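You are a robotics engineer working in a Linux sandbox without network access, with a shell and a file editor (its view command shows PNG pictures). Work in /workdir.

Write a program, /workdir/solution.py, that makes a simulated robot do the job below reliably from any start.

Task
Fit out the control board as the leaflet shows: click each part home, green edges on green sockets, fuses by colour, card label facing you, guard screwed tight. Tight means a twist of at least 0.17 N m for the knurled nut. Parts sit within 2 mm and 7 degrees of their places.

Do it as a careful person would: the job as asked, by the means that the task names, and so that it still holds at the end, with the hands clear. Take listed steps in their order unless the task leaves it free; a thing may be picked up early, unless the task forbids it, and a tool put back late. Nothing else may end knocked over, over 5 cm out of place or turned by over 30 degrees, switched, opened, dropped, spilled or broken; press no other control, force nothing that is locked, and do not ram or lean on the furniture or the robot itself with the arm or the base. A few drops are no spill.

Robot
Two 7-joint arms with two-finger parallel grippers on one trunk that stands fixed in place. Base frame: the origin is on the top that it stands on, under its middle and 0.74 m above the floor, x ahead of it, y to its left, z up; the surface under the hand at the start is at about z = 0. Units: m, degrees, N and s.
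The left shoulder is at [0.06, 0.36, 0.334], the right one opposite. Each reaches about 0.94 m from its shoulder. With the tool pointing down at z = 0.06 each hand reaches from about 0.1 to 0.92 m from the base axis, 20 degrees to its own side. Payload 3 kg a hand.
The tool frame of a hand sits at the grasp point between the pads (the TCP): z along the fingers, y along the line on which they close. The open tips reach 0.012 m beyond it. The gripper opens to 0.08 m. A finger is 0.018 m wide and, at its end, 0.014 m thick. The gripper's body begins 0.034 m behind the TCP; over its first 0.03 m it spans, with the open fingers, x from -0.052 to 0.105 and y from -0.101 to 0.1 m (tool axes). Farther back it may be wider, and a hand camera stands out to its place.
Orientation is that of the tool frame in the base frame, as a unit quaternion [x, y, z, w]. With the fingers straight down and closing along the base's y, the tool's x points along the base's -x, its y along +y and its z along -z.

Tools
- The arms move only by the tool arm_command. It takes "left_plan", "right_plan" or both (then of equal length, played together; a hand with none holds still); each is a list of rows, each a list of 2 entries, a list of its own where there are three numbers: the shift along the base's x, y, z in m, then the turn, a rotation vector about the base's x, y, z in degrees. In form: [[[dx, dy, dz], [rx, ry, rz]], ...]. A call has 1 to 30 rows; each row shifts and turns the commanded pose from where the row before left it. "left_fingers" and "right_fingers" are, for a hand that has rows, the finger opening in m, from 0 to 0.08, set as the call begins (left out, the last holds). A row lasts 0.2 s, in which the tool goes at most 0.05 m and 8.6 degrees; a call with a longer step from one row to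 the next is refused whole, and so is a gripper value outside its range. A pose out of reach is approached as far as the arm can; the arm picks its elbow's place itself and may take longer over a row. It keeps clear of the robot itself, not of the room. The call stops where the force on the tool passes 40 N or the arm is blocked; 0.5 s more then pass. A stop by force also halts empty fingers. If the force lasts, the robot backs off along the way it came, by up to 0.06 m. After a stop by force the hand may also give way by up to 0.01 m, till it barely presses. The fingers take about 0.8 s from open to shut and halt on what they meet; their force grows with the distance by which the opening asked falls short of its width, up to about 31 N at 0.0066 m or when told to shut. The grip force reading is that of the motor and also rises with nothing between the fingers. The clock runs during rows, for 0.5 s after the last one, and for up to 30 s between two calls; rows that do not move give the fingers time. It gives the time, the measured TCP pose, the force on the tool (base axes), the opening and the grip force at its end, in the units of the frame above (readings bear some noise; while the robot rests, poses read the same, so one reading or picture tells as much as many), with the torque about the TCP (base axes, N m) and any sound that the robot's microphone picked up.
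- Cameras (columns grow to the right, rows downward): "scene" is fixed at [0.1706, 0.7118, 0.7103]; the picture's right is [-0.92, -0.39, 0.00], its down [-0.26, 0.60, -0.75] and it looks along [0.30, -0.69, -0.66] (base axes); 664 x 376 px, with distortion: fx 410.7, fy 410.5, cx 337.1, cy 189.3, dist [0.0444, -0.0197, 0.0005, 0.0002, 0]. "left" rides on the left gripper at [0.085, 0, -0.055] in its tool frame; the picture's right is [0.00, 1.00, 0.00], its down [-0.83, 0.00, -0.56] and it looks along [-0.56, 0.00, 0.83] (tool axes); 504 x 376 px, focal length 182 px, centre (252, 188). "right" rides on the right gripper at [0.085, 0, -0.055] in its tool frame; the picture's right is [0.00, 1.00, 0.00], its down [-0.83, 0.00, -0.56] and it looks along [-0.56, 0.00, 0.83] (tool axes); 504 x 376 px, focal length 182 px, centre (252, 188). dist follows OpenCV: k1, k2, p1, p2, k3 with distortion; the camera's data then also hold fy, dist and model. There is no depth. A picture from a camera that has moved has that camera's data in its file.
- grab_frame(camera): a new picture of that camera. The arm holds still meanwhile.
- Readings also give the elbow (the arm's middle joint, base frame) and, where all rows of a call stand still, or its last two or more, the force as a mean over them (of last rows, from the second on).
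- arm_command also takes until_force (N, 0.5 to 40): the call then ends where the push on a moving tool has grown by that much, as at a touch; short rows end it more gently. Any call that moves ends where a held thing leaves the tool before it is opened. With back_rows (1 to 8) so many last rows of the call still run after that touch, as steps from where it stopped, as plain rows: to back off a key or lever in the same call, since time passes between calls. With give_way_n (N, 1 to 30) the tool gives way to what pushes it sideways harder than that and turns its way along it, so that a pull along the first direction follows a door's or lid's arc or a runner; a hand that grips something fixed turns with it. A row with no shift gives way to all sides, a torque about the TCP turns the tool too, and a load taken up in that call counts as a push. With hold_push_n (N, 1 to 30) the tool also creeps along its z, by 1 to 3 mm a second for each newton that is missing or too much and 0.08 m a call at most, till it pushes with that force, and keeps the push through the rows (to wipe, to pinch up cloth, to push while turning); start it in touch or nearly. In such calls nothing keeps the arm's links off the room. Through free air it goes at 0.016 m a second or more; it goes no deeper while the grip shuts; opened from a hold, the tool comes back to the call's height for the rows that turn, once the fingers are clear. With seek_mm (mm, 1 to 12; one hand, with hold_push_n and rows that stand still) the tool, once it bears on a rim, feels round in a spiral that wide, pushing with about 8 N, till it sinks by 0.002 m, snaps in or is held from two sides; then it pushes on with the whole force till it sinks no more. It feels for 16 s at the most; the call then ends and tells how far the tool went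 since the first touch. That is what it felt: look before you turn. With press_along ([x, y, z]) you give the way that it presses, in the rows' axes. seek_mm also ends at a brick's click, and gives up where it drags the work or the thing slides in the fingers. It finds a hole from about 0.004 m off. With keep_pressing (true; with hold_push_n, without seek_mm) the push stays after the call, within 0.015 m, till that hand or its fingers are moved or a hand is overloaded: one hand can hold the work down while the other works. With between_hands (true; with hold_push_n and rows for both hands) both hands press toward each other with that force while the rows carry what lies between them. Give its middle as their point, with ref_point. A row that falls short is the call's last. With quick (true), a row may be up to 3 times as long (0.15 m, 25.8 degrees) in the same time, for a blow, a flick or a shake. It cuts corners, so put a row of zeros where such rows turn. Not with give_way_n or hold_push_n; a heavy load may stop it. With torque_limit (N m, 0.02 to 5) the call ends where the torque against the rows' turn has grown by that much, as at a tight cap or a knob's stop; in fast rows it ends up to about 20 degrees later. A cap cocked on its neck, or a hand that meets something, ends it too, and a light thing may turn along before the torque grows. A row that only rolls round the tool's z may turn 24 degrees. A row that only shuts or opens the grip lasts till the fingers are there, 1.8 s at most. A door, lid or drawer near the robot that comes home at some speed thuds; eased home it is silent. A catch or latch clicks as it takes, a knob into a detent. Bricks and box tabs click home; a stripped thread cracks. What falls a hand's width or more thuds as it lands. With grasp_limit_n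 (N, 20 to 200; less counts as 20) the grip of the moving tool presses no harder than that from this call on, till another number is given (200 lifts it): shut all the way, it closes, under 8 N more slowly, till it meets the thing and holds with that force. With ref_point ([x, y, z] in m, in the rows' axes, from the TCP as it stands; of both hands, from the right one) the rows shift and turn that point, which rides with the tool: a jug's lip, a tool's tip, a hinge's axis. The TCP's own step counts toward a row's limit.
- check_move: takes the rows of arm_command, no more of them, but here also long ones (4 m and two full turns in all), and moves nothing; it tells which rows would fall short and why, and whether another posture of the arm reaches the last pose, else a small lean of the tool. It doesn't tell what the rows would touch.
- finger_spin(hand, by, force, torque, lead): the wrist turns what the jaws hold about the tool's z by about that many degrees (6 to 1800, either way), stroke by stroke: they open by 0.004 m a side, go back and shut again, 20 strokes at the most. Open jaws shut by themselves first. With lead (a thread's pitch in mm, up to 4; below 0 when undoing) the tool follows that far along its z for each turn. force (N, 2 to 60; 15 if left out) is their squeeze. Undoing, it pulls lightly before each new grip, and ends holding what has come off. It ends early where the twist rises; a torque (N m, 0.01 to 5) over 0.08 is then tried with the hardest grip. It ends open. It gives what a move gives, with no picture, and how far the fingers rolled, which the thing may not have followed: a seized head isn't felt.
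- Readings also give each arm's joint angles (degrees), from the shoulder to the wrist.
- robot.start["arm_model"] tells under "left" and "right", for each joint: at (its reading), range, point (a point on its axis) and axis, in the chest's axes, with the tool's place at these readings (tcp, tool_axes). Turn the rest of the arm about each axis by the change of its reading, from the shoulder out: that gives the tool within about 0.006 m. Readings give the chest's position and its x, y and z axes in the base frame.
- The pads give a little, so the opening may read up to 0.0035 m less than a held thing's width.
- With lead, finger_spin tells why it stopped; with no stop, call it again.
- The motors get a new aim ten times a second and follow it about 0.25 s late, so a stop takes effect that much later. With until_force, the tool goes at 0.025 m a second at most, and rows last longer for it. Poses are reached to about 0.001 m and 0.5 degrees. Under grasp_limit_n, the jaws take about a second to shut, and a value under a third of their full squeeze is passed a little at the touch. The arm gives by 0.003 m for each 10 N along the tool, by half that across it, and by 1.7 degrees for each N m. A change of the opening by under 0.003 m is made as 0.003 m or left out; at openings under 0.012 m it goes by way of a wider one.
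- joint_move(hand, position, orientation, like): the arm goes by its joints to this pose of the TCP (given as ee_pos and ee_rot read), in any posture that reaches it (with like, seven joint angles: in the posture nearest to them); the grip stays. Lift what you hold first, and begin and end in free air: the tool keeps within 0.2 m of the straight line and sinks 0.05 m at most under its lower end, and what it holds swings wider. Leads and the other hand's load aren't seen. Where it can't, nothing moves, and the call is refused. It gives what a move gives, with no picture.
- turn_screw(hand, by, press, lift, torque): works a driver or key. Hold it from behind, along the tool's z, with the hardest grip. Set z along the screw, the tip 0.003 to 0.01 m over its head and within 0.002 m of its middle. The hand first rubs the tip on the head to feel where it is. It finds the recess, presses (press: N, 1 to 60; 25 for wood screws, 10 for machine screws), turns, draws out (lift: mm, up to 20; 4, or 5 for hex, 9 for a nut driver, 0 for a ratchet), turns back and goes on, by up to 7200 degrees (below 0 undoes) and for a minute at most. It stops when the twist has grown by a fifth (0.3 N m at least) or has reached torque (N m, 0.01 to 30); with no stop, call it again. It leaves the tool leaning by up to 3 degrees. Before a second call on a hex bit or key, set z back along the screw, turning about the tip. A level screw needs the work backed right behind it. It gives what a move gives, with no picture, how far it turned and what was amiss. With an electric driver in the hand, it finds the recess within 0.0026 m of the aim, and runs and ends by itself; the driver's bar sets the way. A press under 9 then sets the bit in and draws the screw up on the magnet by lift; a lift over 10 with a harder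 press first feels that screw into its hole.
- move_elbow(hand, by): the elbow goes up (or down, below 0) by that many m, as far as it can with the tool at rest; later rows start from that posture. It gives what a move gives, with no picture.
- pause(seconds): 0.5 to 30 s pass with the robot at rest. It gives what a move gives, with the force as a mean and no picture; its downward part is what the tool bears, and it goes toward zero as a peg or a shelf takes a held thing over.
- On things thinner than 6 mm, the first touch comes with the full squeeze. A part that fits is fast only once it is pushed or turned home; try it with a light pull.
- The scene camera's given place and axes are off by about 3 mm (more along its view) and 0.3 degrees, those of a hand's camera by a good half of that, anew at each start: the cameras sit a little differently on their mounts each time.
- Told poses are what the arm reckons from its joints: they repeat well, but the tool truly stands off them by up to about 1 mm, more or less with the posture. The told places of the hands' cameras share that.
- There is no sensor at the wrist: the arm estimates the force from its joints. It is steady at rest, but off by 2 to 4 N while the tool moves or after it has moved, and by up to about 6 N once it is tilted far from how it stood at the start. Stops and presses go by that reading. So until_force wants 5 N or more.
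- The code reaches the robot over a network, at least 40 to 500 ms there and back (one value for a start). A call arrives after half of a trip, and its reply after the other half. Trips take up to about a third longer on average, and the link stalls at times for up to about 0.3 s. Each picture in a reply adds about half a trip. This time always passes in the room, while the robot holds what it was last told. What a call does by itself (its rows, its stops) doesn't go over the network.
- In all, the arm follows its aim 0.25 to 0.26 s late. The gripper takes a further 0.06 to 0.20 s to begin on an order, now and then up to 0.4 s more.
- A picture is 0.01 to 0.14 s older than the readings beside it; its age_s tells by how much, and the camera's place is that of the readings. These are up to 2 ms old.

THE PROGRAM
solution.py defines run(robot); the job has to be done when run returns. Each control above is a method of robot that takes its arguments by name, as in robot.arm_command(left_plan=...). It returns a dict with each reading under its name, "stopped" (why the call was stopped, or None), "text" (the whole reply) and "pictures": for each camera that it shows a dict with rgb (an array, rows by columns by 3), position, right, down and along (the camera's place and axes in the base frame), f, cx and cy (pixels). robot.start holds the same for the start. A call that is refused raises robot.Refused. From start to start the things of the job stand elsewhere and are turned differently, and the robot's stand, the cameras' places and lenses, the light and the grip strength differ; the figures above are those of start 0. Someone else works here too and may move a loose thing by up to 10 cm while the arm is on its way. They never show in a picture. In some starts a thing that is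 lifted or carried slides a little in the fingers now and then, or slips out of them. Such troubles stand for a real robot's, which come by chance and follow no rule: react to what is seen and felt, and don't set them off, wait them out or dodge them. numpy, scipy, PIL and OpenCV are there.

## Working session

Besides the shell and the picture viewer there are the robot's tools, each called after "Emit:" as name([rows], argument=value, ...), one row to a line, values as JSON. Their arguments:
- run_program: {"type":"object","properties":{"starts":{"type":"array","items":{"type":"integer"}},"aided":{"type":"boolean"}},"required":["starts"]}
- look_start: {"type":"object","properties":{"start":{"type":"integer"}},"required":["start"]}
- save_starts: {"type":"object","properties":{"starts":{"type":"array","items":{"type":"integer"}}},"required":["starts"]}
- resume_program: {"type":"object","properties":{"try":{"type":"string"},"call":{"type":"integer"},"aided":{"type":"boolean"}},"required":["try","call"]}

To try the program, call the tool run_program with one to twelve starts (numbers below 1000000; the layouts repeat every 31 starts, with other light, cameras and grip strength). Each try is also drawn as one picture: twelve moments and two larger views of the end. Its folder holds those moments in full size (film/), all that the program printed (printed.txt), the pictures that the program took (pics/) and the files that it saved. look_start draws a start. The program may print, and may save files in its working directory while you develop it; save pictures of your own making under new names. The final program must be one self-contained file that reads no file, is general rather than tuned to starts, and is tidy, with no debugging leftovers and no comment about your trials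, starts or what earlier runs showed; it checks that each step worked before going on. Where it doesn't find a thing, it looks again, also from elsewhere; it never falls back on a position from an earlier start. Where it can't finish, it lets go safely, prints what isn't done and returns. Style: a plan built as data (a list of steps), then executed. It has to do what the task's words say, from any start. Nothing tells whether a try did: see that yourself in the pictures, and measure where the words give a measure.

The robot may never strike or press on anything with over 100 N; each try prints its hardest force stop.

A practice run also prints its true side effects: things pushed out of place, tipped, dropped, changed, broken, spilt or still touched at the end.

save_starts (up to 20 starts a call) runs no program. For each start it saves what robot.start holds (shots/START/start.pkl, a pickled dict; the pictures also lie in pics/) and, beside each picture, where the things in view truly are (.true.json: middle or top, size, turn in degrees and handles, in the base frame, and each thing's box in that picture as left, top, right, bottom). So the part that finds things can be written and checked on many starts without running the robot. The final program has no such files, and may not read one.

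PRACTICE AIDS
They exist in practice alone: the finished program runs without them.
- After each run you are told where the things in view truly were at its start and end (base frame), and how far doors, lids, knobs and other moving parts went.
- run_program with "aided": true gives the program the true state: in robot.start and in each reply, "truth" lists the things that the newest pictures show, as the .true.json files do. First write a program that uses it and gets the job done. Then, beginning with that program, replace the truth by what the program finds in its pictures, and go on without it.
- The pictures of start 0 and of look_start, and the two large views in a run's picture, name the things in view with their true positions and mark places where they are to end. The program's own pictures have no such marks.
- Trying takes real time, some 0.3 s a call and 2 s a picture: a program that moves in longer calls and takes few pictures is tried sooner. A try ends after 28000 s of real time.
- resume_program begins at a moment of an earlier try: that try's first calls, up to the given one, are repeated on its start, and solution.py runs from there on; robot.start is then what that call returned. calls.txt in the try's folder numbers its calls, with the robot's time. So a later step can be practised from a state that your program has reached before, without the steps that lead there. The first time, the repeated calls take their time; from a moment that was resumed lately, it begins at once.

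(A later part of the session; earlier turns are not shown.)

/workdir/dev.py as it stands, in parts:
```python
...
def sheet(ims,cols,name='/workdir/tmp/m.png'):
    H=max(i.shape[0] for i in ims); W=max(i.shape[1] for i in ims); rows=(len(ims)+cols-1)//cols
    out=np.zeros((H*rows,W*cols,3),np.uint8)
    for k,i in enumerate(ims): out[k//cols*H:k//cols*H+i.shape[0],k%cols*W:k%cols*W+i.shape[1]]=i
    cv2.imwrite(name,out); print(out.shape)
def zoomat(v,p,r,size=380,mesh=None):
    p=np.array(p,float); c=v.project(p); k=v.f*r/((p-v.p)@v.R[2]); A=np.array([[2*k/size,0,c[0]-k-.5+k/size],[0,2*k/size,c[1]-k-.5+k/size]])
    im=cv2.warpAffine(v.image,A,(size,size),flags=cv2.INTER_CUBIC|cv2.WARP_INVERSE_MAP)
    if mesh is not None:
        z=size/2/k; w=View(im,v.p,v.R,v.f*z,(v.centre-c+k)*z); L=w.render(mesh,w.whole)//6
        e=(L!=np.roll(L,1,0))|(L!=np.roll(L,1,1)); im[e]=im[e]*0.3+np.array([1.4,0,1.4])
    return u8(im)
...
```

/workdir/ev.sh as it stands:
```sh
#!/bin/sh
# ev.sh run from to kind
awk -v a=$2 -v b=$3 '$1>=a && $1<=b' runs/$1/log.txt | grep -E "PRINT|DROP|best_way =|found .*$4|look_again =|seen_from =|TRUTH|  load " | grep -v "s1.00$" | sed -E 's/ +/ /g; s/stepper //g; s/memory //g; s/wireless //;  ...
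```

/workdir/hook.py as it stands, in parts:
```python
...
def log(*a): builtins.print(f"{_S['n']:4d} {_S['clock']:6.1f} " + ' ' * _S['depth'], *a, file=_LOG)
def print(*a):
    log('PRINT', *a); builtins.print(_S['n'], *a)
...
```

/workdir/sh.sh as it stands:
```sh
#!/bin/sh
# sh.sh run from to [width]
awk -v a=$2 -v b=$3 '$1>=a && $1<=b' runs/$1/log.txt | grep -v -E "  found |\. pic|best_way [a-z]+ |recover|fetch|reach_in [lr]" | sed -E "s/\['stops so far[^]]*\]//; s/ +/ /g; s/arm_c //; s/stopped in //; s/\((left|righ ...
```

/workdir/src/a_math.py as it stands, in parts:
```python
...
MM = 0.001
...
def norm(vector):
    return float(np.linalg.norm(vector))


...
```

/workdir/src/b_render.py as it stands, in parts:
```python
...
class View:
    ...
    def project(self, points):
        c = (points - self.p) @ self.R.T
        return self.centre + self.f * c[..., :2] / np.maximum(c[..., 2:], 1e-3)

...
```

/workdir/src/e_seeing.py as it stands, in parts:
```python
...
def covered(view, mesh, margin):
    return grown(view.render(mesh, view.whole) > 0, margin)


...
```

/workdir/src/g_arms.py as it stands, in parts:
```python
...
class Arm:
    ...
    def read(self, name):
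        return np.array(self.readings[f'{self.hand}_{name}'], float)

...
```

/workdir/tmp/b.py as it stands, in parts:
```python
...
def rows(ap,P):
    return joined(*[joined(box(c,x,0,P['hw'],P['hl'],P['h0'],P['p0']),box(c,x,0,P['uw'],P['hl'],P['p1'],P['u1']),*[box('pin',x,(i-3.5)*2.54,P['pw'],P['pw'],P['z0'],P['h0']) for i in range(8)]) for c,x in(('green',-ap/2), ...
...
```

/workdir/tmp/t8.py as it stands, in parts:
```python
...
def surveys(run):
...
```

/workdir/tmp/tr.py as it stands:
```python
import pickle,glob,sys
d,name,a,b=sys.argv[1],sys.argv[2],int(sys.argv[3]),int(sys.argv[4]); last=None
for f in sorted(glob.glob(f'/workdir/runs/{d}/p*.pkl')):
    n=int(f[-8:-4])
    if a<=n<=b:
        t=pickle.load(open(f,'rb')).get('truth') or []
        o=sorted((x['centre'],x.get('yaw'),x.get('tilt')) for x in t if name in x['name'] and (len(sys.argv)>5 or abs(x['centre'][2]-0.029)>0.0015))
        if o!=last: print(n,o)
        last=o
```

```bash
cd /workdir && ./ev.sh 040_start248 140 252 yellow 150; ./sh.sh 040_start248 195 200 190; echo; ./ev.sh 040_start250 100 340 yellow 150; ./sh.sh 040_start250 124 128 190;  ./sh.sh 040_start250 177 181 190; ./sh.sh 040_start250 254 258 190
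```

```text
145 load [0.7 0.1 -0.1] sw1.9 s0.69
145 TRUTH fuse [0.286, 0.129, 0.052] 90.0 1 err [0.1 -1.2 1.1]
147 DROP yellow fuse
148 PRINT yellow fuse: the yellow fuse slipped (forced)
190 found yellow fuse[284.4 138.0 30.6]h89 up[-0.09 0.13 0.99] s0.66
190 best_way = Way(70 right yellow fuse[284.4 138.0 30.6]h89 up[-0.09 0.13 0.99] s0.66 w4.6 meet None aside None sp12 drag None)
196 look_again = yellow fuse[284.0 138.1 30.7]h89 up[-0.09 0.13 0.99] s0.68
196 TRUTH fuse [0.285, 0.138, 0.029] 90.0 1 err [-1.0 0.1 1.7]
200 PRINT yellow fuse: the yellow fuse slipped out of the right hand
241 found yellow fuse[284.8 137.7 30.8]h-91 up[ 0.14 -0.07 0.99] s0.67
241 best_way = Way(70 right yellow fuse[284.8 137.7 30.8]h-91 up[ 0.14 -0.07 0.99] s0.67 w4.6 meet None aside None sp12 drag None)
247 look_again = yellow fuse[284.4 138.2 31.0]h-90 up[ 0.14 -0.07 0.99] s0.58
247 TRUTH fuse [0.285, 0.138, 0.029] 90.0 1 err [-0.6 0.2 2.0]
251 PRINT yellow fuse: the yellow fuse slipped out of the right hand
195 look_again right yellow fuse[284.4 138.0 30.6]h89 up[-0.09 0.13 0.99] s0.66
196 look_again = yellow fuse[284.0 138.1 30.7]h89 up[-0.09 0.13 0.99] s0.68
196 TRUTH fuse [0.285, 0.138, 0.029] 90.0 1 err [-1.0 0.1 1.7]
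197 . r 3 -> [289.7 142.6 72.4]y89 l-5,8 F [-1.0, -0.1, 2.0] op 0.0168 0.0 
198 . r 13 force=6 -> [285.7 139.8 46.6]y89 l-5,8 F [-1.1, -0.3, 3.0] op 0.0168 0.1 
198 reach_in = True
199 . r 1 fingers=0.0 -> [286.6 139.5 46.4]y89 l-5,8 F [1.2, -0.1, 2.3] op 0.0039 37.9 
199 take = True
200 . r 8 -> [287.6 141.1 81.6]y89 l-5,8 F [-1.6, 0.2, 0.6] op 0.0 29.8 row 6 : the held thing left the tool 
200 PRINT yellow fuse: the yellow fuse slipped out of the right hand
200 travel right [240.0 -710.0 330.0]y-60 l0,-0
200 go_to right .

101 look_again = yellow fuse[323.4 -206.2 2.5]h125 up[0. 1. 0.05] s0.71
101 TRUTH fuse [0.323, -0.207, 0.002] 125.0 87 err [0.4 0.8 0.5]
112 load [0.2 -0.0 -0.8] sw0.7 s0.73
112 TRUTH fuse [0.44, 0.252, 0.118] 0.0 46 err [0.1 0.5 0.7]
117 seen_from = yellow fuse[437.8 253.9 119.6]h0 up[-0. 0.73 0.69] s0.73
117 TRUTH fuse [0.44, 0.253, 0.118] 0.0 46 err [-2.2 0.9 1.6]
128 PRINT yellow fuse: the yellow fuse slipped out of the right hand
170 found yellow fuse[243.6 -0.3 5.9]h-151 up[-0.16 0.99 -0.04] s0.75
170 best_way = Way(1152 right yellow fuse[243.6 -0.3 5.9]h-151 up[-0.16 0.99 -0.04] s0.75 w25.3 meet None aside [444.6 71.5 4.9]y38 l77,42 sp12 drag N
175 look_again = yellow fuse[242.8 0.1 5.7]h-152 up[-0.16 0.99 -0.04] s0.80
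175 TRUTH fuse [0.243, 0.0, 0.004] 28.0 92 err [-0.2 0.1 1.7]
181 PRINT yellow fuse: the yellow fuse slipped out of the right hand
222 found yellow fuse[426.4 20.0 3.0]h42 up[0. 1. 0.05] s0.71
222 best_way = Way(312 right yellow fuse[426.4 20.0 3.0]h42 up[0. 1. 0.05] s0.71 w19.0 meet None aside [446.5 72.8 1.7]y42 l69,62 sp12 drag None)
227 look_again = yellow fuse[425.1 21.0 2.9]h42 up[0. 1. 0.05] s0.72
227 TRUTH fuse [0.426, 0.021, 0.002] -138.0 87 err [-0.9 -0.0 0.9]
243 best_way = Way(102 left yellow fuse[440.0 80.0 2.2]h-138 up[0. 1. 0.05] s1.00 w17.5 meet [439.9 258.8 111.8]y-179 l-134,-1 aside None sp12 drag No
251 look_again = yellow fuse[441.2 78.6 2.2]h-139 up[0. 1. 0.05] s0.74
251 TRUTH fuse [0.442, 0.078, 0.002] 41.0 87 err [-0.8 0.6 0.2]
258 PRINT yellow fuse: the yellow fuse slipped out of the left hand
300 found yellow fuse[429.6 260.0 3.0]h-70 up[0. 1. 0.05] s0.81
300 best_way = Way(207 left yellow fuse[429.6 260.0 3.0]h-70 up[0. 1. 0.05] s0.81 w17.5 meet [439.9 258.8 111.8]y-179 l-134,-1 aside None sp12 drag No
306 look_again = yellow fuse[429.6 260.1 3.2]h-70 up[0. 1. 0.05] s0.68
306 TRUTH fuse [0.429, 0.26, 0.002] 110.0 87 err [0.6 0.1 1.2]
314 load [-1.3 0.0 -0.4] sw0.2 s0.71
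314 TRUTH fuse [0.44, 0.251, 0.119] -180.0 46 err [0.2 0.6 0.7]
320 seen_from = yellow fuse[437.9 251.7 120.6]h-0 up[-0.01 0.72 0.69] s0.70
320 TRUTH fuse [0.44, 0.251, 0.119] 180.0 46 err [-2.1 0.7 1.6]
333 load [0.1 -0.4 1.1] sw2.0 s0.63
333 TRUTH fuse [0.288, 0.028, 0.054] -90.0 4 err [-1.0 0.9 -0.6]
335 DROP yellow fuse
336 PRINT yellow fuse: the yellow fuse slipped (forced)
124 . l joint 0 -> [407.3 545.1 328.3]y18 l-1,2 F [-0.3, 1.7, -3.3] op 0.0299 0.0 
125 . l joint 0 -> [239.3 710.6 330.4]y60 l-0,-0 F [-1.0, 0.2, -1.9] op 0.0299 0.1 
125 go_to = True
125 pass_on = right
125 click_home right yellow fuse
125 gauge right yellow fuse
125 aim right yellow fuse
125 travel right [285.9 27.9 70.7]y90 l0,-0
125 go_to right .
126 . r joint 0 -> [359.4 159.9 130.9]y48 l24,8 F [-0.3, 0.1, 1.6] op 0.0042 26.8 
127 . r joint 0 -> [285.6 27.6 110.5]y90 l-0,0 F [-0.6, 0.7, 0.1] op 0.0042 26.9 
128 . r joint 0 -> [286.5 27.8 70.6]y90 l-0,0 F [-1.3, -0.4, 1.1] op 0.0 20.8 stopped : the held thing left the tool 
128 PRINT yellow fuse: the yellow fuse slipped out of the right hand
128 travel right [240.0 -710.0 330.0]y-60 l0,-0
128 go_to right .
177 . r 12 force=6 -> [239.3 0.8 19.8]y178 l-0,-0 F [-1.1, 0.6, 1.2] op 0.0371 0.1 
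178 . r 4 force=6 -> [239.4 1.9 15.0]y177 l0,0 F [-0.8, -0.2, 2.4] op 0.0371 0.0 row 4 : TOUCH
178 reach_in = True
179 . r 1 fingers=0.0 -> [239.3 1.9 15.0]y177 l0,0 F [-0.6, 0.2, 0.8] op 0.0118 27.4 
179 take = True
180 . r 9 -> [239.5 1.4 92.1]y177 l0,0 F [-1.5, -0.5, -0.9] op 0.0118 26.6 
180 put_down right [444.6 71.5 4.9]y38 l77,42
180 travel right [436.0 80.7 93.2]y179 l0,0
180 go_to right .
181 . r joint 0 -> [405.8 70.8 122.4]y177 l-0,1 F [-1.7, -0.5, -1.4] op 0.0 19.8 stopped : the held thing left the tool ['heard: thud']
181 PRINT yellow fuse: the yellow fuse slipped out of the right hand
181 travel right [240.0 -710.0 330.0]y-60 l0,-0
181 go_to right .
254 . l 4 force=6 -> [445.1 72.8 13.1]y131 l4,3 F [-1.1, 1.3, -0.7] op 0.0291 0.0 row 4 : TOUCH
254 reach_in = True
255 . l 1 fingers=0.0 -> [445.2 72.9 13.2]y131 l4,3 F [-0.6, 2.2, -0.7] op 0.017 26.7 
255 take = True
256 . l 9 -> [448.8 69.3 89.9]y131 l4,3 F [-0.9, -0.3, -0.9] op 0.017 27.0 
256 pass_on left Way(102 left yellow fuse[440.0 80.0 2.2]h-138 up[0. 1. 0.05] s1.00 w17.5 meet [439.9 258.8 111.8]y-179 l-134,-1 aside None sp12 drag None)
256 travel left [439.9 264.9 121.9]y-90 l-46,0
256 go_to left .
257 . l joint 0 -> [439.9 195.7 94.9]y-159 l-16,17 F [-0.7, 1.0, -0.8] op 0.017 27.0 
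258 . l joint 0 -> [437.6 259.8 118.5]y-96 l-44,3 F [1.2, 1.0, 1.3] op 0.0 21.1 stopped : the held thing left the tool ['heard: thud']
258 PRINT yellow fuse: the yellow fuse slipped out of the left hand
258 travel left [240.0 710.0 330.0]y60 l0,-0
258 go_to left .
```

```bash
cd /workdir && cat > tmp/c5.py <<'E'
import glob,re,collections
H=collections.Counter(); S=collections.Counter(); T=collections.Counter(); per=collections.Counter(); rows=[]
for f in sorted(glob.glob('/workdir/runs/0[2-4]*/log.txt')):
    L=open(f).read().split('\n'); cur=None; kind=None; ns=0
    for i,l in enumerate(L):
        m=re.search(r' take (left|right) ([a-z ]+)\[',l)
        if m: kind=m.group(2).split()[-1]
        if ' take = True' in l: cur=(kind,'first'); H[cur]+=1; t0=float(l.split()[1])
        if re.search(r'(look_at_offer|seen_from) =',l): cur=(kind,'second'); H[cur]+=1; t0=float(l.split()[1])
        if 'slipped out of' in l and cur and '040_start248' not in f:
            S[cur]+=1; ns+=1; p=L[i-1].split(); rows.append((f.split('/')[-2],cur,p[4],p[5],'%.0fs'%(float(p[1])-t0),re.findall(r'op [\d.]+ ([\d.]+)',' '.join(L[i-8:i-1]))[-1:]))
    if len(L)>700: per[ns]+=1
for k in sorted(H): print(k,H[k],S[k],'%.1f%%'%(100*S[k]/H[k]))
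print(per)
for r in rows[-48:]: print(*r)
E
./py tmp/c5.py
```

```text
('card', 'first') 96 0 0.0%
('card', 'second') 16 1 6.2%
('driver', 'first') 594 23 3.9%
('driver', 'second') 384 15 3.9%
('fuse', 'first') 256 13 5.1%
('fuse', 'second') 148 8 5.4%
('guard', 'first') 59 0 0.0%
('module', 'first') 107 2 1.9%
('module', 'second') 3 0 0.0%
('nut', 'first') 136 7 5.1%
('nut', 'second') 3 0 0.0%
Counter({0: 48, 1: 18, 2: 12, 3: 3, 8: 1, 5: 1, 4: 1})
027_start78 ('fuse', 'second') arm_c 8 161s ['31.2']
027_start78 ('fuse', 'second') arm_c 9 257s ['31.1']
027_start78 ('fuse', 'second') arm_c 9 357s ['30.8']
030_start124 ('nut', 'first') arm_c 5 25s ['24.4']
030_start127 ('driver', 'first') joint 0 5s ['30.7']
030_start130 ('driver', 'first') arm_c 9 2s ['29.3']
030_start130 ('fuse', 'second') joint 0 17s ['0.0']
030_start134 ('driver', 'first') arm_c 8 2s ['30.5']
030_start134 ('driver', 'first') joint 0 8s ['30.8']
030_start139 ('driver', 'first') joint 0 7s ['31.1']
030_start142 ('driver', 'first') arm_c 5 12s ['34.2']
030_start142 ('driver', 'second') joint 0 17s ['0.0']
031_start162 ('driver', 'second') joint 0 20s ['0.1']
031_start162 ('driver', 'first') arm_c 8 2s ['24.8']
031_start166 ('nut', 'first') arm_c 8 3s ['24.2']
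034_start207 ('driver', 'first') arm_c 5 8s ['35.2']
034_start207 ('nut', 'first') arm_c 9 2s ['35.0']
034_start210 ('driver', 'second') joint 0 17s ['0.0']
034_start210 ('driver', 'first') joint 0 4s ['29.4']
034_start213 ('driver', 'first') joint 0 5s ['39.2']
034_start215 ('driver', 'second') joint 0 16s ['0.1']
034_start216 ('driver', 'second') joint 0 19s ['23.8']
034_start216 ('driver', 'first') joint 0 4s ['23.8']
035_start228 ('driver', 'second') joint 0 16s ['0.0']
035_start233 ('driver', 'first') arm_c 5 15s ['31.2']
035_start243 ('fuse', 'first') arm_c 8 2s ['26.3']
035_start243 ('module', 'first') arm_c 5 13s ['26.5']
035_start244 ('driver', 'second') joint 0 21s ['0.0']
035_start244 ('nut', 'first') joint 0 5s ['30.3']
039_start250 ('driver', 'first') arm_c 5 8s ['26.8']
039_start250 ('driver', 'first') joint 0 6s ['27.1']
039_start251 ('driver', 'first') joint 0 4s ['29.2']
039_start254 ('fuse', 'first') arm_c 8 2s ['28.8']
039_start260 ('driver', 'second') joint 0 22s ['26.5']
039_start262 ('driver', 'second') joint 0 18s ['33.8']
039_start262 ('driver', 'first') arm_c 5 6s ['34.1']
039_start270 ('driver', 'first') arm_c 6 13s ['35.8']
039_start270 ('fuse', 'first') joint 0 5s ['35.3']
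039_start270 ('card', 'second') joint 0 103s ['35.0']
039_start270 ('nut', 'first') joint 0 5s ['34.9']
040_start250 ('fuse', 'second') joint 0 19s ['26.9']
040_start250 ('fuse', 'first') joint 0 4s ['26.6']
040_start250 ('fuse', 'first') joint 0 6s ['27.0']
040_start252 ('fuse', 'second') arm_c 3 30s ['35.8']
040_start253 ('fuse', 'first') arm_c 5 6s ['40.2']
040_start254 ('fuse', 'first') arm_c 8 2s ['28.9']
040_start254 ('fuse', 'second') joint 0 17s []
040_start254 ('fuse', 'first') joint 0 6s ['28.6']
```

```bash
cd /workdir && ./ev.sh 040_start253 120 340 yellow 175; ./sh.sh 040_start253 174 181 190 | grep "^[0-9]* \. "; ./sh.sh 040_start253 227 231 190 | grep "^[0-9]* \. "; ./sh.sh 040_start253 279 283 190 | grep "^[0-9]* \. "; ./sh.sh 040_start253 329 333 190 | grep "^[0-9]* \. "
```

```text
123 load [1.0 -0.0 -1.2] sw1.3 s0.70
123 TRUTH fuse [0.285, 0.028, 0.054] 90.0 1 err [0.2 0.1 -0.7]
125 DROP yellow fuse
126 PRINT yellow fuse: the yellow fuse slipped (forced)
168 found yellow fuse[285.1 6.5 17.5]h-89 up[-0.04 1. 0.01] s0.74
168 best_way = Way(1644 right yellow fuse[285.1 6.5 17.5]h-89 up[-0.04 1. 0.01] s0.74 w19.4 meet None aside [165.0 -68.3 2.8]y33 l78,47 sp12 drag None)
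174 look_again = yellow fuse[284.9 6.1 17.5]h-90 up[-0.04 1. 0.01] s0.70
174 TRUTH fuse [0.286, 0.006, 0.016] -89.0 87 err [-1.1 0.1 1.5]
181 PRINT yellow fuse: the yellow fuse slipped out of the right hand
222 found yellow fuse[155.9 -79.3 2.6]h-120 up[0. 1. 0.05] s0.70
222 best_way = Way(182 left yellow fuse[155.9 -79.3 2.6]h-120 up[0. 1. 0.05] s0.70 w17.5 meet [439.9 258.8 111.8]y-179 l-134,-1 aside None sp12 drag None)
228 look_again = yellow fuse[156.1 -80.7 2.6]h-120 up[0. 1. 0.05] s0.74
228 TRUTH fuse [0.156, -0.08, 0.002] -120.0 87 err [0.1 -0.7 0.6]
231 PRINT yellow fuse: the left hand did not get hold of the yellow fuse
272 found yellow fuse[155.7 -79.5 2.4]h-120 up[0. 1. 0.05] s0.69
272 best_way = Way(441 right yellow fuse[155.7 -79.5 2.4]h-120 up[0. 1. 0.05] s0.69 w17.5 meet [439.9 -258.8 111.8]y-1 l134,-1 aside None sp12 drag None)
280 look_again = yellow fuse[155.3 -80.5 2.8]h-120 up[0. 1. 0.05] s0.69
280 TRUTH fuse [0.156, -0.08, 0.002] -120.0 87 err [-0.7 -0.5 0.8]
283 PRINT yellow fuse: the right hand did not get hold of the yellow fuse
324 found yellow fuse[156.3 -79.6 2.7]h-120 up[0. 1. 0.05] s0.68
324 best_way = Way(438 left yellow fuse[156.3 -79.6 2.7]h-120 up[0. 1. 0.05] s0.68 w19.0 meet None aside [204.9 -48.4 1.7]y30 l80,47 sp12 drag None)
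330 look_again = yellow fuse[156.2 -81.2 2.2]h-120 up[0. 1. 0.05] s0.75
330 TRUTH fuse [0.156, -0.08, 0.002] -120.0 87 err [0.2 -1.2 0.2]
333 PRINT yellow fuse: the left hand did not get hold of the yellow fuse
175 . r 3 -> [284.7 22.2 52.5]y90 l-30,-0 F [1.4, 0.5, 0.2] op 0.0312 0.0 
176 . r 13 force=6 -> [285.2 9.2 29.6]y90 l-30,-0 F [1.5, 1.9, 0.6] op 0.0312 0.1 
177 . r 1 fingers=0.0 -> [285.1 9.6 31.0]y90 l-30,-0 F [1.6, 1.8, 1.7] op 0.0117 39.7 
178 . r 9 -> [283.8 39.0 99.2]y91 l-30,-0 F [1.4, 3.3, -0.6] op 0.0117 40.0 
179 . r joint 0 -> [189.8 -43.3 85.3]y31 l-15,26 F [2.8, 4.2, 2.1] op 0.0117 40.2 
181 . r 5 -> [166.7 -54.3 35.4]y31 l-15,26 F [4.4, 2.9, 7.0] op 0.0 28.6 row 5 : the force on the tool passed its limit at 44 N (the readings are from after the stop) 
229 . l 3 -> [164.9 -85.1 38.3]y150 l2,4 F [0.5, 0.2, -1.1] op 0.0297 0.0 
230 . l 12 force=6 -> [164.4 -85.9 29.1]y150 l2,4 F [0.3, 0.3, -0.6] op 0.0297 0.4 row 7 : TOUCH
231 . l 3 -> [166.9 -86.6 73.1]y150 l3,5 F [0.2, 2.9, -1.3] op 0.0297 0.1 
281 . r 3 -> [164.1 -84.7 38.2]y150 l3,4 F [0.3, 3.0, 2.4] op 0.0291 0.0 
282 . r 12 force=6 -> [162.7 -84.6 29.0]y150 l3,4 F [1.0, 1.8, 3.7] op 0.0291 0.4 row 8 : TOUCH
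283 . r 3 -> [166.4 -87.4 73.2]y150 l2,5 F [0.4, 2.5, 1.2] op 0.0291 0.0 
331 . l 3 -> [165.0 -86.3 37.3]y150 l10,18 F [1.5, -0.6, -1.0] op 0.0309 0.0 
332 . l 12 force=6 -> [162.9 -85.0 30.8]y151 l10,17 F [1.5, 0.0, 0.2] op 0.0309 0.7 row 6 : TOUCH
333 . l 3 -> [176.2 -92.8 70.3]y151 l10,17 F [0.9, -0.8, -0.6] op 0.0309 0.1 
```

```bash
cd /workdir && cat > tmp/c2.py <<'E'
exec(open('/workdir/tmp/scn.py').read())
ims=[]
for a in sys.argv[1:]:
    run,n,*p=a.split(','); p=np.array(p,float)*MM
    s=min(surveys(run),key=lambda s:abs(s['n']-int(n)))
    V=sorted([rv(run,n) for n in s['pics']],key=lambda v:norm(v.p-p)); V=[v for v in V if not covered(v,v.blocker,8)[tuple(v.project(p).astype(int).clip(0,375)[::-1])]][:3]
    ims+=[zoomat(v,p,0.045,250) for v in V]
sheet(ims,6,'/workdir/tmp/v.png')
E
./py tmp/c2.py 040_start253,235,156,-80,2 040_start263,190,270,6,24 040_start250,473,289,-132,16 040_start252,311,146,-142,12 040_start254,477,236,134,12 040_start272,232,298,-67,24
./ev.sh 040_start263 186 352 yellow 150; echo; ./ev.sh 040_start250 468 550 card 150;echo;  ./ev.sh 040_start252 305 391 card 150;echo;  ./ev.sh 040_start254 473 557 card 150;echo;  ./ev.sh 040_start272 228 336 card 150; echo; ./ev.sh 040_start275 260 461 card 170
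```

```text
(750, 1500, 3)
187 DROP yellow fuse
188 PRINT yellow fuse: the yellow fuse slipped (forced)
230 PRINT yellow fuse: no yellow fuse is found within reach
267 PRINT yellow fuse: no yellow fuse is found within reach
304 found yellow fuse[217.9 160.0 10.0]h23 up[0. 0. 1.] s0.37
304 best_way = Way(41 right yellow fuse[217.9 160.0 10.0]h23 up[0. 0. 1.] s0.37 w4.6 meet None aside None sp12 drag None)
310 PRINT yellow fuse: the yellow fuse is no longer where it was
351 PRINT yellow fuse: no yellow fuse is found within reach

470 DROP card
471 PRINT card: the card slipped (forced)
512 PRINT card: no card is found within reach
549 PRINT card: no card is found within reach

308 DROP card
309 PRINT card: the card slipped (forced)
353 PRINT card: no card is found within reach
390 PRINT card: no card is found within reach

474 DROP card
475 PRINT card: the card slipped (forced)
518 PRINT card: no card is found within reach
556 PRINT card: no card is found within reach

229 DROP card
230 PRINT card: the card slipped (forced)
277 found card[305.4 -67.1 17.2]h91 up[-0. 0.8 -0.61] s0.53
277 best_way = Way(508 left card[305.4 -67.1 17.2]h91 up[-0. 0.8 -0.61] s0.53 w24.1 meet None aside [429.1 53.4 20.2]y-59 l27,-45 sp12 drag None)
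283 PRINT card: the card is no longer where it was
326 found card[305.3 -67.0 17.1]h91 up[-0.01 0.8 -0.61] s0.56
326 best_way = Way(555 left card[305.3 -67.0 17.1]h91 up[-0.01 0.8 -0.61] s0.56 w24.3 meet None aside [429.1 53.5 20.4]y-58 l27,-45 sp12 drag None)
332 look_again = card[305.0 -66.5 23.6]h92 up[-0.01 0.8 -0.61] s0.16
332 TRUTH card [0.298, -0.067, 0.024] -87.0 57 err [7.0 0.5 -0.4]
332 best_way = Way(437 left card[305.0 -66.5 23.6]h92 up[-0.01 0.8 -0.61] s0.16 w24.3 meet None aside [429.1 53.5 20.4]y-58 l27,-45 sp12 drag None)
335 PRINT card: the card is no longer where it was

260 load [-0.2 -0.1 -0.1] sw-0.0 s0.25
260 TRUTH card [0.284, -0.073, 0.066] -90.0 0 err [0.7 1.5 -0.5]
262 DROP card
263 PRINT card: the card slipped (forced)
305 found card[269.5 -97.9 26.7]h-147 up[-1. -0.01 0.01] s0.70
305 best_way = Way(9 left card[269.5 -97.9 26.7]h-147 up[-1. -0.01 0.01] s0.70 w0.0 meet None aside None sp12 drag [-0.015 0. 0. ])
313 PRINT card: the card had to be dragged out of a tight spot
354 found card[232.8 -99.6 4.0]h170 up[ 0. -1. 0.] s0.65
354 best_way = Way(1215 left card[232.8 -99.6 4.0]h170 up[ 0. -1. 0.] s0.65 w37.1 meet None aside [429.7 67.7 1.1]y140 l69,-58 sp12 drag None)
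360 look_again = card[232.8 -100.3 4.1]h169 up[ 0. -1. 0.] s0.67
360 TRUTH card [0.233, -0.1, 0.003] 170.0 90 err [-0.2 -0.3 1.1]
374 best_way = Way(98 right card[440.0 80.0 1.1]h-40 up[ 0. -1. 0.] s1.00 w24.0 meet [439.8 -262.4 108.3]y179 l134,-1 aside None sp12 drag None)
382 PRINT card: the card is no longer where it was
423 PRINT card: no card is found within reach
460 PRINT card: no card is found within reach
```

View /workdir/tmp/v.png

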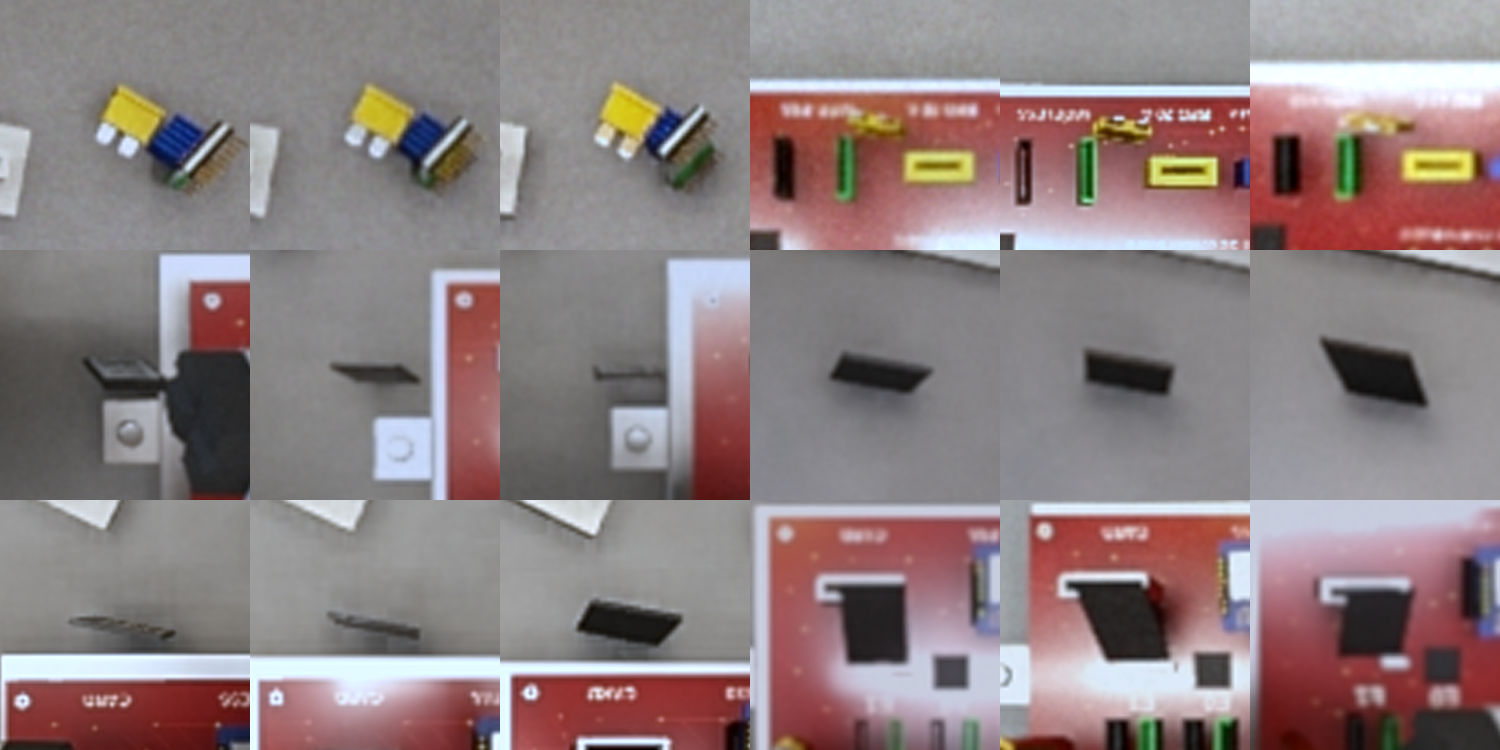

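```bash
cd /workdir && ./sh.sh 040_start275 360 383 150 | grep "^[0-9]* \. " ; ./py tmp/tr.py 040_start275 card 360 470; ./ev.sh 040_start257 272 440 card 150;echo;  ./ev.sh 040_start262 320 540 card 150;echo; ./ev.sh 040_start266 255 540 card 150; echo; ./ev.sh 040_start270 212 540 card 150; grep -c check_label runs/040*/log.txt
```

```text
361 . l 3 -> [221.4 -100.8 39.2]y-175 l2,-30 F [-1.3, 0.7, -1.2] op 0.0491 0.0 
362 . l 13 force=6 -> [233.2 -101.2 17.2]y-176 l2,-30 F [-1.2, 0.7, -0.9] op 0.0491 0.0 
363 . l 1 fingers=0.0 -> [233.0 -103.5 24.8]y-176 l2,-30 F [-0.5, 0.9, 19.2] op 0.0125 36.5 
364 . l 9 -> [202.9 -102.9 86.7]y-176 l2,-30 F [-0.5, 0.3, -1.1] op 0.0011 37.1 
365 . l joint 0 -> [253.1 -103.0 111.6]y-176 l2,-30 F [-1.0, 0.2, -1.5] op 0.0011 36.8 
366 . l joint 0 -> [466.9 67.6 83.2]y-25 l13,27 F [1.4, -0.4, 0.5] op 0.0011 37.3 
368 . l 5 -> [446.0 76.6 38.0]y-25 l12,26 F [5.4, -0.6, 30.5] op 0.0011 37.0 
369 . l 15 force=6 -> [445.8 76.8 37.8]y-25 l12,26 F [1.0, 0.1, 1.0] op 0.0011 36.7 row 2 : TOUCH
370 . l 1 fingers=0.0491 -> [445.8 76.8 37.7]y-25 l12,26 F [1.2, -0.1, 0.0] op 0.0495 0.1 
371 . l 2 -> [457.9 72.2 49.3]y-25 l13,27 F [1.8, 0.2, 0.7] op 0.0495 0.2 
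372 . l 1 fingers=0.0 -> [457.8 71.8 49.2]y-25 l13,27 F [1.6, 0.0, 0.6] op 0.0 25.8 
373 . l 1 fingers=0.0491 -> [457.8 71.8 49.1]y-25 l13,27 F [1.7, 0.1, 0.7] op 0.0491 0.0 
374 . l 1 -> [466.7 67.7 66.4]y-25 l13,27 F [1.8, 0.7, 0.7] op 0.0491 0.0 
375 . l joint 0 -> [422.2 514.5 328.7]y40 l-1,1 F [0.4, 0.0, -0.3] op 0.0491 0.1 
376 . l joint 0 -> [240.0 710.2 329.9]y60 l-0,0 F [0.9, 0.5, -0.4] op 0.0491 0.1 
377 . r 1 fingers=0.036 -> [240.1 -710.1 330.2]y-60 l0,-0 F [-1.2, -0.9, -1.1] op 0.0359 0.0 
378 . r joint 0 -> [369.4 -634.4 394.6]y-44 l-8,1 F [-1.7, 0.9, -1.8] op 0.0359 0.2 
379 . r joint 0 -> [582.0 -323.0 259.6]y4 l-5,-3 F [-0.9, -1.4, -0.1] op 0.0359 0.1 
380 . r joint 0 -> [433.1 70.8 73.0]y50 l2,-1 F [0.6, -0.9, 0.2] op 0.0359 0.1 
383 . r joint 0 -> [428.8 -499.2 328.4]y-37 l1,2 F [-1.5, -1.1, -1.3] op 0.0359 0.1 
360 [([0.233, -0.1, 0.003], 170.0, 90)]
382 [([0.449, 0.075, 0.016], -25.0, 0)]
273 DROP card
274 PRINT card: the card slipped (forced)
319 found card[221.0 -186.8 8.6]h79 up[ 0.05 -0.42 -0.91] s0.66
319 PRINT card: no card is found within reach
360 found card[226.4 -2.1 1.5]h7 up[ 0. -1. 0.] s0.58
360 best_way = Way(1185 left card[226.4 -2.1 1.5]h7 up[ 0. -1. 0.] s0.58 w37.1 meet None aside [166.3 -125.3 1.1]y-23 l-83,36 sp12 drag None)
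366 look_again = card[225.2 -2.0 1.5]h2 up[ 0. -1. 0.] s0.36
366 TRUTH card [0.225, -0.003, 0.001] 7.0 90 err [0.2 1.0 0.5]
382 best_way = Way(109 left card[160.0 -140.0 1.1]h157 up[ 0. -1. 0.] s1.00 w24.0 meet [439.8 262.4 108.3]y1 l-134,-1 aside None sp12 drag None)
387 look_again = card[159.4 -140.7 1.2]h172 up[ 0. -1. 0.] s0.65
387 TRUTH card [0.159, -0.14, 0.001] 172.0 90 err [0.4 -0.7 0.2]
387 best_way = Way(110 left card[159.4 -140.7 1.2]h172 up[ 0. -1. 0.] s0.65 w24.0 meet [439.8 262.4 108.3]y1 l-134,-1 aside None sp12 drag None)
390 look_again = card[159.7 -140.5 1.4]h172 up[ 0. -1. 0.] s0.63
390 TRUTH card [0.159, -0.14, 0.001] 172.0 90 err [0.7 -0.5 0.4]
400 load [-0.4 -0.6 -0.6] sw-0.1 s0.38
400 TRUTH card [0.44, 0.252, 0.119] 180.0 46 err [-0.4 -0.5 1.1]
406 seen_from = card[440.7 250.5 120.5]h-180 up[ 0.01 -0.72 0.69] s0.70
406 TRUTH card [0.44, 0.251, 0.119] 180.0 46 err [0.7 -0.5 1.5]
419 load [-0.2 0.0 -0.6] sw0.1 s0.69
419 TRUTH card [0.286, 0.028, 0.064] -90.0 0 err [0.6 0.7 0.5]

321 DROP card
322 PRINT card: the card slipped (forced)
365 found card[313.8 65.5 16.1]h-55 up[ 0.02 -1. 0.01] s0.60
365 best_way = Way(143 right card[313.8 65.5 16.1]h-55 up[ 0.02 -1. 0.01] s0.60 w0.0 meet None aside None sp12 drag [-0.02 -0.0346 0. ])
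374 PRINT card: the card had to be dragged out of a tight spot
414 found card[312.7 64.3 16.3]h-55 up[ 0.03 -1. 0.02] s0.62
414 best_way = Way(139 right card[312.7 64.3 16.3]h-55 up[ 0.03 -1. 0.02] s0.62 w0.0 meet None aside None sp12 drag [-0.02 -0.0346 0. ])
423 PRINT card: the card had to be dragged out of a tight spot
464 found card[311.2 63.5 17.0]h-55 up[ 0.02 -1. -0.05] s0.61
464 best_way = Way(2003 left card[311.2 63.5 17.0]h-55 up[ 0.02 -1. -0.05] s0.61 w31.5 meet None aside [329.1 -113.2 2.7]y-144 l72,50 sp12 drag None)
469 look_again = card[312.7 62.9 17.3]h-54 up[ 0.02 -1. -0.05] s0.78
469 TRUTH card [0.311, 0.063, 0.015] -54.0 90 err [1.7 -0.1 2.3]
483 best_way = Way(98 left card[320.0 -100.0 1.1]h35 up[ 0. -1. -0.] s1.00 w24.0 meet [439.8 -217.6 108.3]y1 l-134,-1 aside None sp12 drag None)
490 look_again = card[319.3 -99.3 1.4]h17 up[ 0. -1. -0.] s0.65
490 TRUTH card [0.32, -0.099, 0.001] 17.0 90 err [-0.7 -0.3 0.4]
490 best_way = Way(99 left card[319.3 -99.3 1.4]h17 up[ 0. -1. -0.] s0.65 w24.0 meet [439.8 -217.6 108.3]y1 l-134,-1 aside None sp12 drag None)
493 look_again = card[319.3 -99.3 1.6]h17 up[ 0. -1. -0.] s0.68
493 TRUTH card [0.32, -0.099, 0.001] 17.0 90 err [-0.7 -0.3 0.6]
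503 load [-0.2 -0.4 -1.5] sw-0.8 s0.28
503 TRUTH card [0.44, -0.23, 0.12] 180.0 46 err [-0.1 1.5 0.4]
508 seen_from = card[440.3 -230.0 120.4]h-180 up[ 0.01 -0.71 0.71] s0.64
508 TRUTH card [0.44, -0.23, 0.12] -180.0 46 err [0.3 -0.0 0.4]
522 load [0.1 0.2 0.1] sw0.4 s0.38
522 TRUTH card [0.285, 0.079, 0.065] -90.0 1 err [0.0 -0.3 0.5]

256 DROP card
257 PRINT card: the card slipped (forced)
299 found card[284.4 5.6 22.6]h91 up[-0.58 0.82 -0.02] s0.59
299 best_way = Way(657 right card[284.4 5.6 22.6]h91 up[-0.58 0.82 -0.02] s0.59 w32.3 meet None aside [426.2 71.9 8.4]y-24 l45,-77 sp12 drag None)
304 look_again = card[283.8 4.4 23.0]h90 up[-0.58 0.82 -0.02] s0.52
304 TRUTH card [0.284, 0.006, 0.022] 90.0 90 err [-0.2 -1.6 1.0]
317 best_way = Way(105 right card[440.0 80.0 1.1]h121 up[-0. 1. -0.] s1.00 w24.0 meet [439.8 -262.4 108.3]y-1 l134,-1 aside None sp12 drag None)
322 look_again = card[440.6 80.0 1.1]h120 up[-0. 1. -0.] s0.92
322 TRUTH card [0.44, 0.08, 0.001] 120.0 90 err [0.6 -0.0 0.1]
325 PRINT card: the right hand did not get hold of the card
365 found card[439.9 80.2 1.1]h120 up[0. 1. 0.] s0.94
365 best_way = Way(144 left card[439.9 80.2 1.1]h120 up[0. 1. 0.] s0.94 w24.0 meet [451.9 259.1 107.1]y137 l-119,66 aside None sp12 drag None)
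371 look_again = card[440.1 80.7 1.1]h121 up[0. 1. 0.] s0.93
371 TRUTH card [0.44, 0.08, 0.001] 120.0 90 err [0.1 0.7 0.1]
377 PRINT card: the left hand did not get hold of the card
417 found card[439.9 80.2 1.1]h120 up[0. 1. 0.] s0.93
417 best_way = Way(1128 right card[439.9 80.2 1.1]h120 up[0. 1. 0.] s0.93 w37.1 meet None aside [246.1 147.9 1.1]y-120 l-44,-78 sp12 drag None)
423 look_again = card[441.8 78.8 1.1]h120 up[0. 1. 0.] s0.90
423 TRUTH card [0.44, 0.08, 0.001] 120.0 90 err [1.8 -1.2 0.1]
443 best_way = Way(115 right card[260.0 140.0 1.1]h60 up[0. 1. 0.] s1.00 w24.0 meet [439.8 -262.4 108.3]y-1 l134,-1 aside None sp12 drag None)
450 look_again = card[260.5 138.0 1.2]h79 up[0. 1. 0.] s0.64
450 TRUTH card [0.26, 0.138, 0.001] 80.0 90 err [0.5 -0.0 0.2]
450 best_way = Way(129 right card[260.5 138.0 1.2]h79 up[0. 1. 0.] s0.64 w24.0 meet [439.8 -262.4 108.3]y-1 l134,-1 aside None sp12 drag None)
453 look_again = card[260.5 137.9 1.1]h79 up[0. 1. 0.] s0.87
453 TRUTH card [0.26, 0.138, 0.001] 80.0 90 err [0.5 -0.1 0.1]
471 seen_from = card[441.3 -289.0 96.0]h-0 up[-0. 0.62 -0.78] s-0.06
471 TRUTH card [0.44, -0.288, 0.095] 180.0 39 err [1.3 -1.0 1.0]
471 seen_from = card[441.2 -289.7 95.2]h180 up[0. 0.62 0.78] s0.38
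471 TRUTH card [0.44, -0.288, 0.095] 180.0 39 err [1.2 -1.7 0.2]
474 load [-0.1 0.0 -1.8] sw0.4 s0.55
474 TRUTH card [0.44, -0.25, 0.121] 180.0 46 err [0.0 -2.0 0.2]
480 seen_from = card[440.2 -250.6 119.2]h-180 up[0.01 0.72 0.69] s0.73
480 TRUTH card [0.44, -0.25, 0.12] -180.0 46 err [0.2 -0.6 -0.8]
493 load [-1.7 0.0 -0.7] sw-0.3 s0.40
493 TRUTH card [0.285, -0.071, 0.066] -90.0 1 err [0.2 1.6 -0.6]

213 DROP card
214 PRINT card: the card slipped (forced)
257 found card[260.9 119.2 16.6]h-99 up[0.07 1. 0.01] s0.73
257 best_way = Way(1296 right card[260.9 119.2 16.6]h-99 up[0.07 1. 0.01] s0.73 w24.1 meet None aside [305.1 -105.8 1.9]y-73 l33,-84 sp12 drag None)
263 look_again = card[260.1 118.7 16.6]h-98 up[0.07 1. 0.01] s0.73
263 TRUTH card [0.261, 0.119, 0.015] -99.0 90 err [-0.9 -0.3 1.6]
277 best_way = Way(105 left card[320.0 -100.0 1.1]h111 up[0. 1. 0.] s1.00 w24.0 meet [439.8 262.4 108.3]y-179 l-134,-1 aside None sp12 drag None)
285 look_again = card[318.2 -99.5 1.1]h110 up[0. 1. 0.] s0.93
285 TRUTH card [0.318, -0.101, 0.001] 110.0 90 err [0.2 1.5 0.1]
303 seen_from = card[440.0 286.3 96.5]h-180 up[-0. 0.62 -0.78] s-0.02
303 TRUTH card [0.44, 0.288, 0.094] 1.0 39 err [0.0 -1.7 2.5]
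303 seen_from = card[440.0 287.2 94.9]h0 up[0. 0.62 0.78] s0.58
303 TRUTH card [0.44, 0.288, 0.094] 1.0 39 err [0.0 -0.8 0.9]
306 load [-0.3 0.2 -0.9] sw-0.7 s0.31
306 TRUTH card [0.44, 0.252, 0.119] 0.0 46 err [0.2 -0.2 1.0]
311 seen_from = card[439.9 251.2 120.4]h-0 up[-0.01 0.71 0.7 ] s0.44
311 TRUTH card [0.44, 0.251, 0.119] 0.0 46 err [-0.1 0.2 1.4]
324 load [0.4 0.1 0.5] sw0.0 s0.68
324 TRUTH card [0.285, 0.128, 0.065] -90.0 1 err [-0.5 1.3 -0.1]
runs/040_start248/log.txt:0
runs/040_start250/log.txt:0
runs/040_start252/log.txt:0
runs/040_start253/log.txt:0
runs/040_start254/log.txt:0
runs/040_start257/log.txt:0
runs/040_start262/log.txt:0
runs/040_start263/log.txt:0
runs/040_start266/log.txt:1
runs/040_start270/log.txt:1
runs/040_start272/log.txt:1
runs/040_start275/log.txt:0
```

```bash
cd /workdir && ./sh.sh 040_start266 322 325 150 | grep "^[0-9]* \. " ; ./sh.sh 040_start266 371 377 150 | grep "^[0-9]* \. " ; ./py tmp/tr.py 040_start266 "stepper" 300 430 | cut -c1-250;  ./sh.sh 040_start262 368 374 150 | grep "^[0-9]* \. " ; ./sh.sh 040_start262 420 423 150 | grep "^[0-9]* \. "; ./py tmp/tr.py 040_start262 card 322 470; ./ev.sh 040_start252 135 250 yellow 150; ./sh.sh 040_start252 148 155 150 | grep "^[0-9]* \. "
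```

```text
323 . r 3 -> [432.1 74.6 38.2]y30 l1,-1 F [1.3, 0.9, -1.5] op 0.0357 0.1
324 . r 12 force=6 -> [432.6 76.1 27.9]y30 l1,-1 F [0.9, 0.2, -0.8] op 0.0353 0.1 row 8 : TOUCH
325 . r 3 -> [430.6 73.3 72.8]y30 l1,-2 F [2.1, 0.5, -1.1] op 0.0357 0.0
372 . l 3 -> [431.8 76.6 37.7]y30 l1,-1 F [-0.3, 0.5, 0.3] op 0.0357 0.0
373 . l 12 force=6 -> [432.0 77.0 15.3]y30 l1,-1 F [-0.1, 1.5, 2.6] op 0.0357 0.1
374 . l 4 force=6 -> [432.2 76.5 15.3]y30 l1,-2 F [-0.1, 0.4, 1.2] op 0.0357 0.0 row 2 : TOUCH
375 . l 1 fingers=0.0 -> [432.2 76.3 15.7]y30 l1,-2 F [0.2, -0.2, 0.3] op 0.0 32.8
376 . l 1 fingers=0.036 -> [432.2 76.3 15.6]y30 l1,-2 F [0.1, -0.1, 0.3] op 0.036 0.2
377 . l 3 -> [430.3 75.0 72.3]y30 l1,-2 F [0.1, -1.1, 0.3] op 0.036 0.0
304 [([0.048, 0.211, 0.008], 147.0, 105), ([0.331, 0.199, 0.008], -13.0, 105), ([0.42, -0.168, 0.008], 11.0, 105), ([0.44, 0.042, 0.008], -77.0, 105), ([0.502, 0.241, 0.008], 147.0, 105)]
329 [([0.048, 0.211, 0.008], 147.0, 105), ([0.331, 0.199, 0.008], -13.0, 105), ([0.42, -0.168, 0.008], 11.0, 105), ([0.442, 0.039, 0.008], -77.0, 105), ([0.502, 0.241, 0.008], 147.0, 105)]
382 [([0.048, 0.211, 0.008], 147.0, 105), ([0.331, 0.199, 0.008], -13.0, 105), ([0.42, -0.168, 0.008], 11.0, 105), ([0.442, 0.03, 0.008], -76.0, 105), ([0.502, 0.241, 0.008], 147.0, 105)]
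368 . r joint 0 -> [486.5 -361.2 245.8]y-34 l-5,2 F [-1.1, 0.0, -1.7] op 0.0 23.2 
369 . r joint 0 -> [237.3 14.0 120.4]y-6 l-5,1 F [0.2, -0.8, -2.0] op 0.0 22.6 
370 . r joint 0 -> [313.5 65.2 48.1]y-0 l-0,0 F [-0.4, -0.2, -2.0] op 0.0 23.2 
372 . r 13 force=6 -> [313.7 65.5 28.3]y-0 l-0,0 F [-0.8, 0.3, -1.4] op 0.0 23.4 row 13 : TOUCH
373 . r 14 force=15 -> [294.4 31.0 28.7]y-0 l-0,-0 F [0.3, 0.4, -0.9] op 0.0 22.4 
374 . r 2 -> [295.0 32.4 45.2]y-0 l-0,0 F [-0.8, -1.6, -2.7] op 0.0 23.0 
421 . r 13 force=6 -> [312.2 64.2 28.5]y150 l-0,-0 F [0.2, -1.2, 0.0] op 0.0 24.4 row 13 : TOUCH
422 . r 14 force=15 -> [293.1 29.0 28.6]y150 l-0,0 F [0.7, 1.2, -1.1] op 0.0 24.7 
423 . r 2 -> [293.7 30.4 45.1]y150 l-0,0 F [-1.7, 1.6, -1.8] op 0.0 25.2 
328 [([0.313, 0.066, 0.015], -54.0, 90)]
378 [([0.312, 0.064, 0.015], -54.0, 90)]
427 [([0.311, 0.063, 0.015], -54.0, 90)]
136 seen_from = yellow fuse[439.2 -227.2 120.3]h0 up[-0.01 0.72 0.69] s0.75
136 TRUTH fuse [0.44, -0.228, 0.119] 1.0 45 err [-0.8 0.8 1.3]
150 load [0.5 -0.2 0.5] sw2.2 s0.55
150 TRUTH fuse [0.186, 0.13, 0.052] 90.0 1 err [-0.2 -1.0 1.2]
155 PRINT yellow fuse: the yellow fuse slipped out of the right hand
203 found yellow fuse[183.5 128.6 33.1]h90 up[ 0.03 -0.11 0.99] s0.72
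203 best_way = Way(43 right yellow fuse[183.5 128.6 33.1]h90 up[ 0.03 -0.11 0.99] s0.72 w4.6 meet None aside None sp12 drag None)
209 look_again = yellow fuse[204.8 136.2 34.2]h16 up[-0.97 0.22 -0.06] s0.56
209 TRUTH fuse [0.184, 0.128, 0.032] 90.0 9 err [20.8 8.2 2.2]
209 best_way = Way(431 right yellow fuse[204.8 136.2 34.2]h16 up[-0.97 0.22 -0.06] s0.56 w11.3 meet None aside [335.5 31.4 10.9]y50 l77,-40 sp12 drag 
215 look_again = yellow fuse[183.8 128.4 34.5]h92 up[-0.02 -0.04 1. ] s0.75
215 TRUTH fuse [0.184, 0.128, 0.032] 90.0 9 err [-0.2 0.4 2.5]
215 best_way = Way(38 right yellow fuse[183.8 128.4 34.5]h92 up[-0.02 -0.04 1. ] s0.75 w4.6 meet None aside None sp12 drag None)
221 look_again = yellow fuse[182.6 125.6 34.6]h91 up[-0.02 -0.04 1. ] s0.56
221 TRUTH fuse [0.184, 0.128, 0.032] 90.0 9 err [-1.4 -2.4 2.6]
228 load [0.7 0.3 1.3] sw-0.1 s0.64
228 TRUTH fuse [0.185, 0.13, 0.052] 90.0 4 err [0.3 -1.3 0.4]
243 best_way = Way(446 right module[255.6 369.6 7.8]h34 up[0. 0. 1.] s0.72 w25.5 meet None aside [300.0 240.0 0.0]y-86 l0,0 sp12 drag None)
250 look_again = module[254.3 367.7 7.6]h34 up[0. 0. 1.] s0.67
250 TRUTH module [0.255, 0.368, 0.007] 33.0 0 err [-0.7 -0.3 0.6]
148 . r joint 0 -> [185.6 129.1 70.2]y90 l0,-0 F [0.4, -0.3, -0.4] op 0.004 35.6 
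151 . r 3 -> [184.7 127.2 53.1]y110 l2,1 F [0.9, -1.5, 1.4] op 0.004 35.6 
152 . r 8 force=6 -> [184.6 127.5 49.5]y110 l2,1 F [1.4, -2.0, 1.6] op 0.004 35.8 row 4 : TOUCH
153 . r 3 n=6 -> [184.7 127.7 49.5]y110 l2,1 F [0.7, -3.4, 6.6] op 0.004 35.6 
154 . r 1 -> [184.4 127.4 52.8]y110 l2,1 F [0.4, -1.2, 0.3] op 0.004 35.8 
155 . r 3 -> [184.6 125.7 54.2]y90 l3,0 F [1.2, 1.8, 0.5] op 0.0 28.5 row 3 : the held thing left the tool 
```

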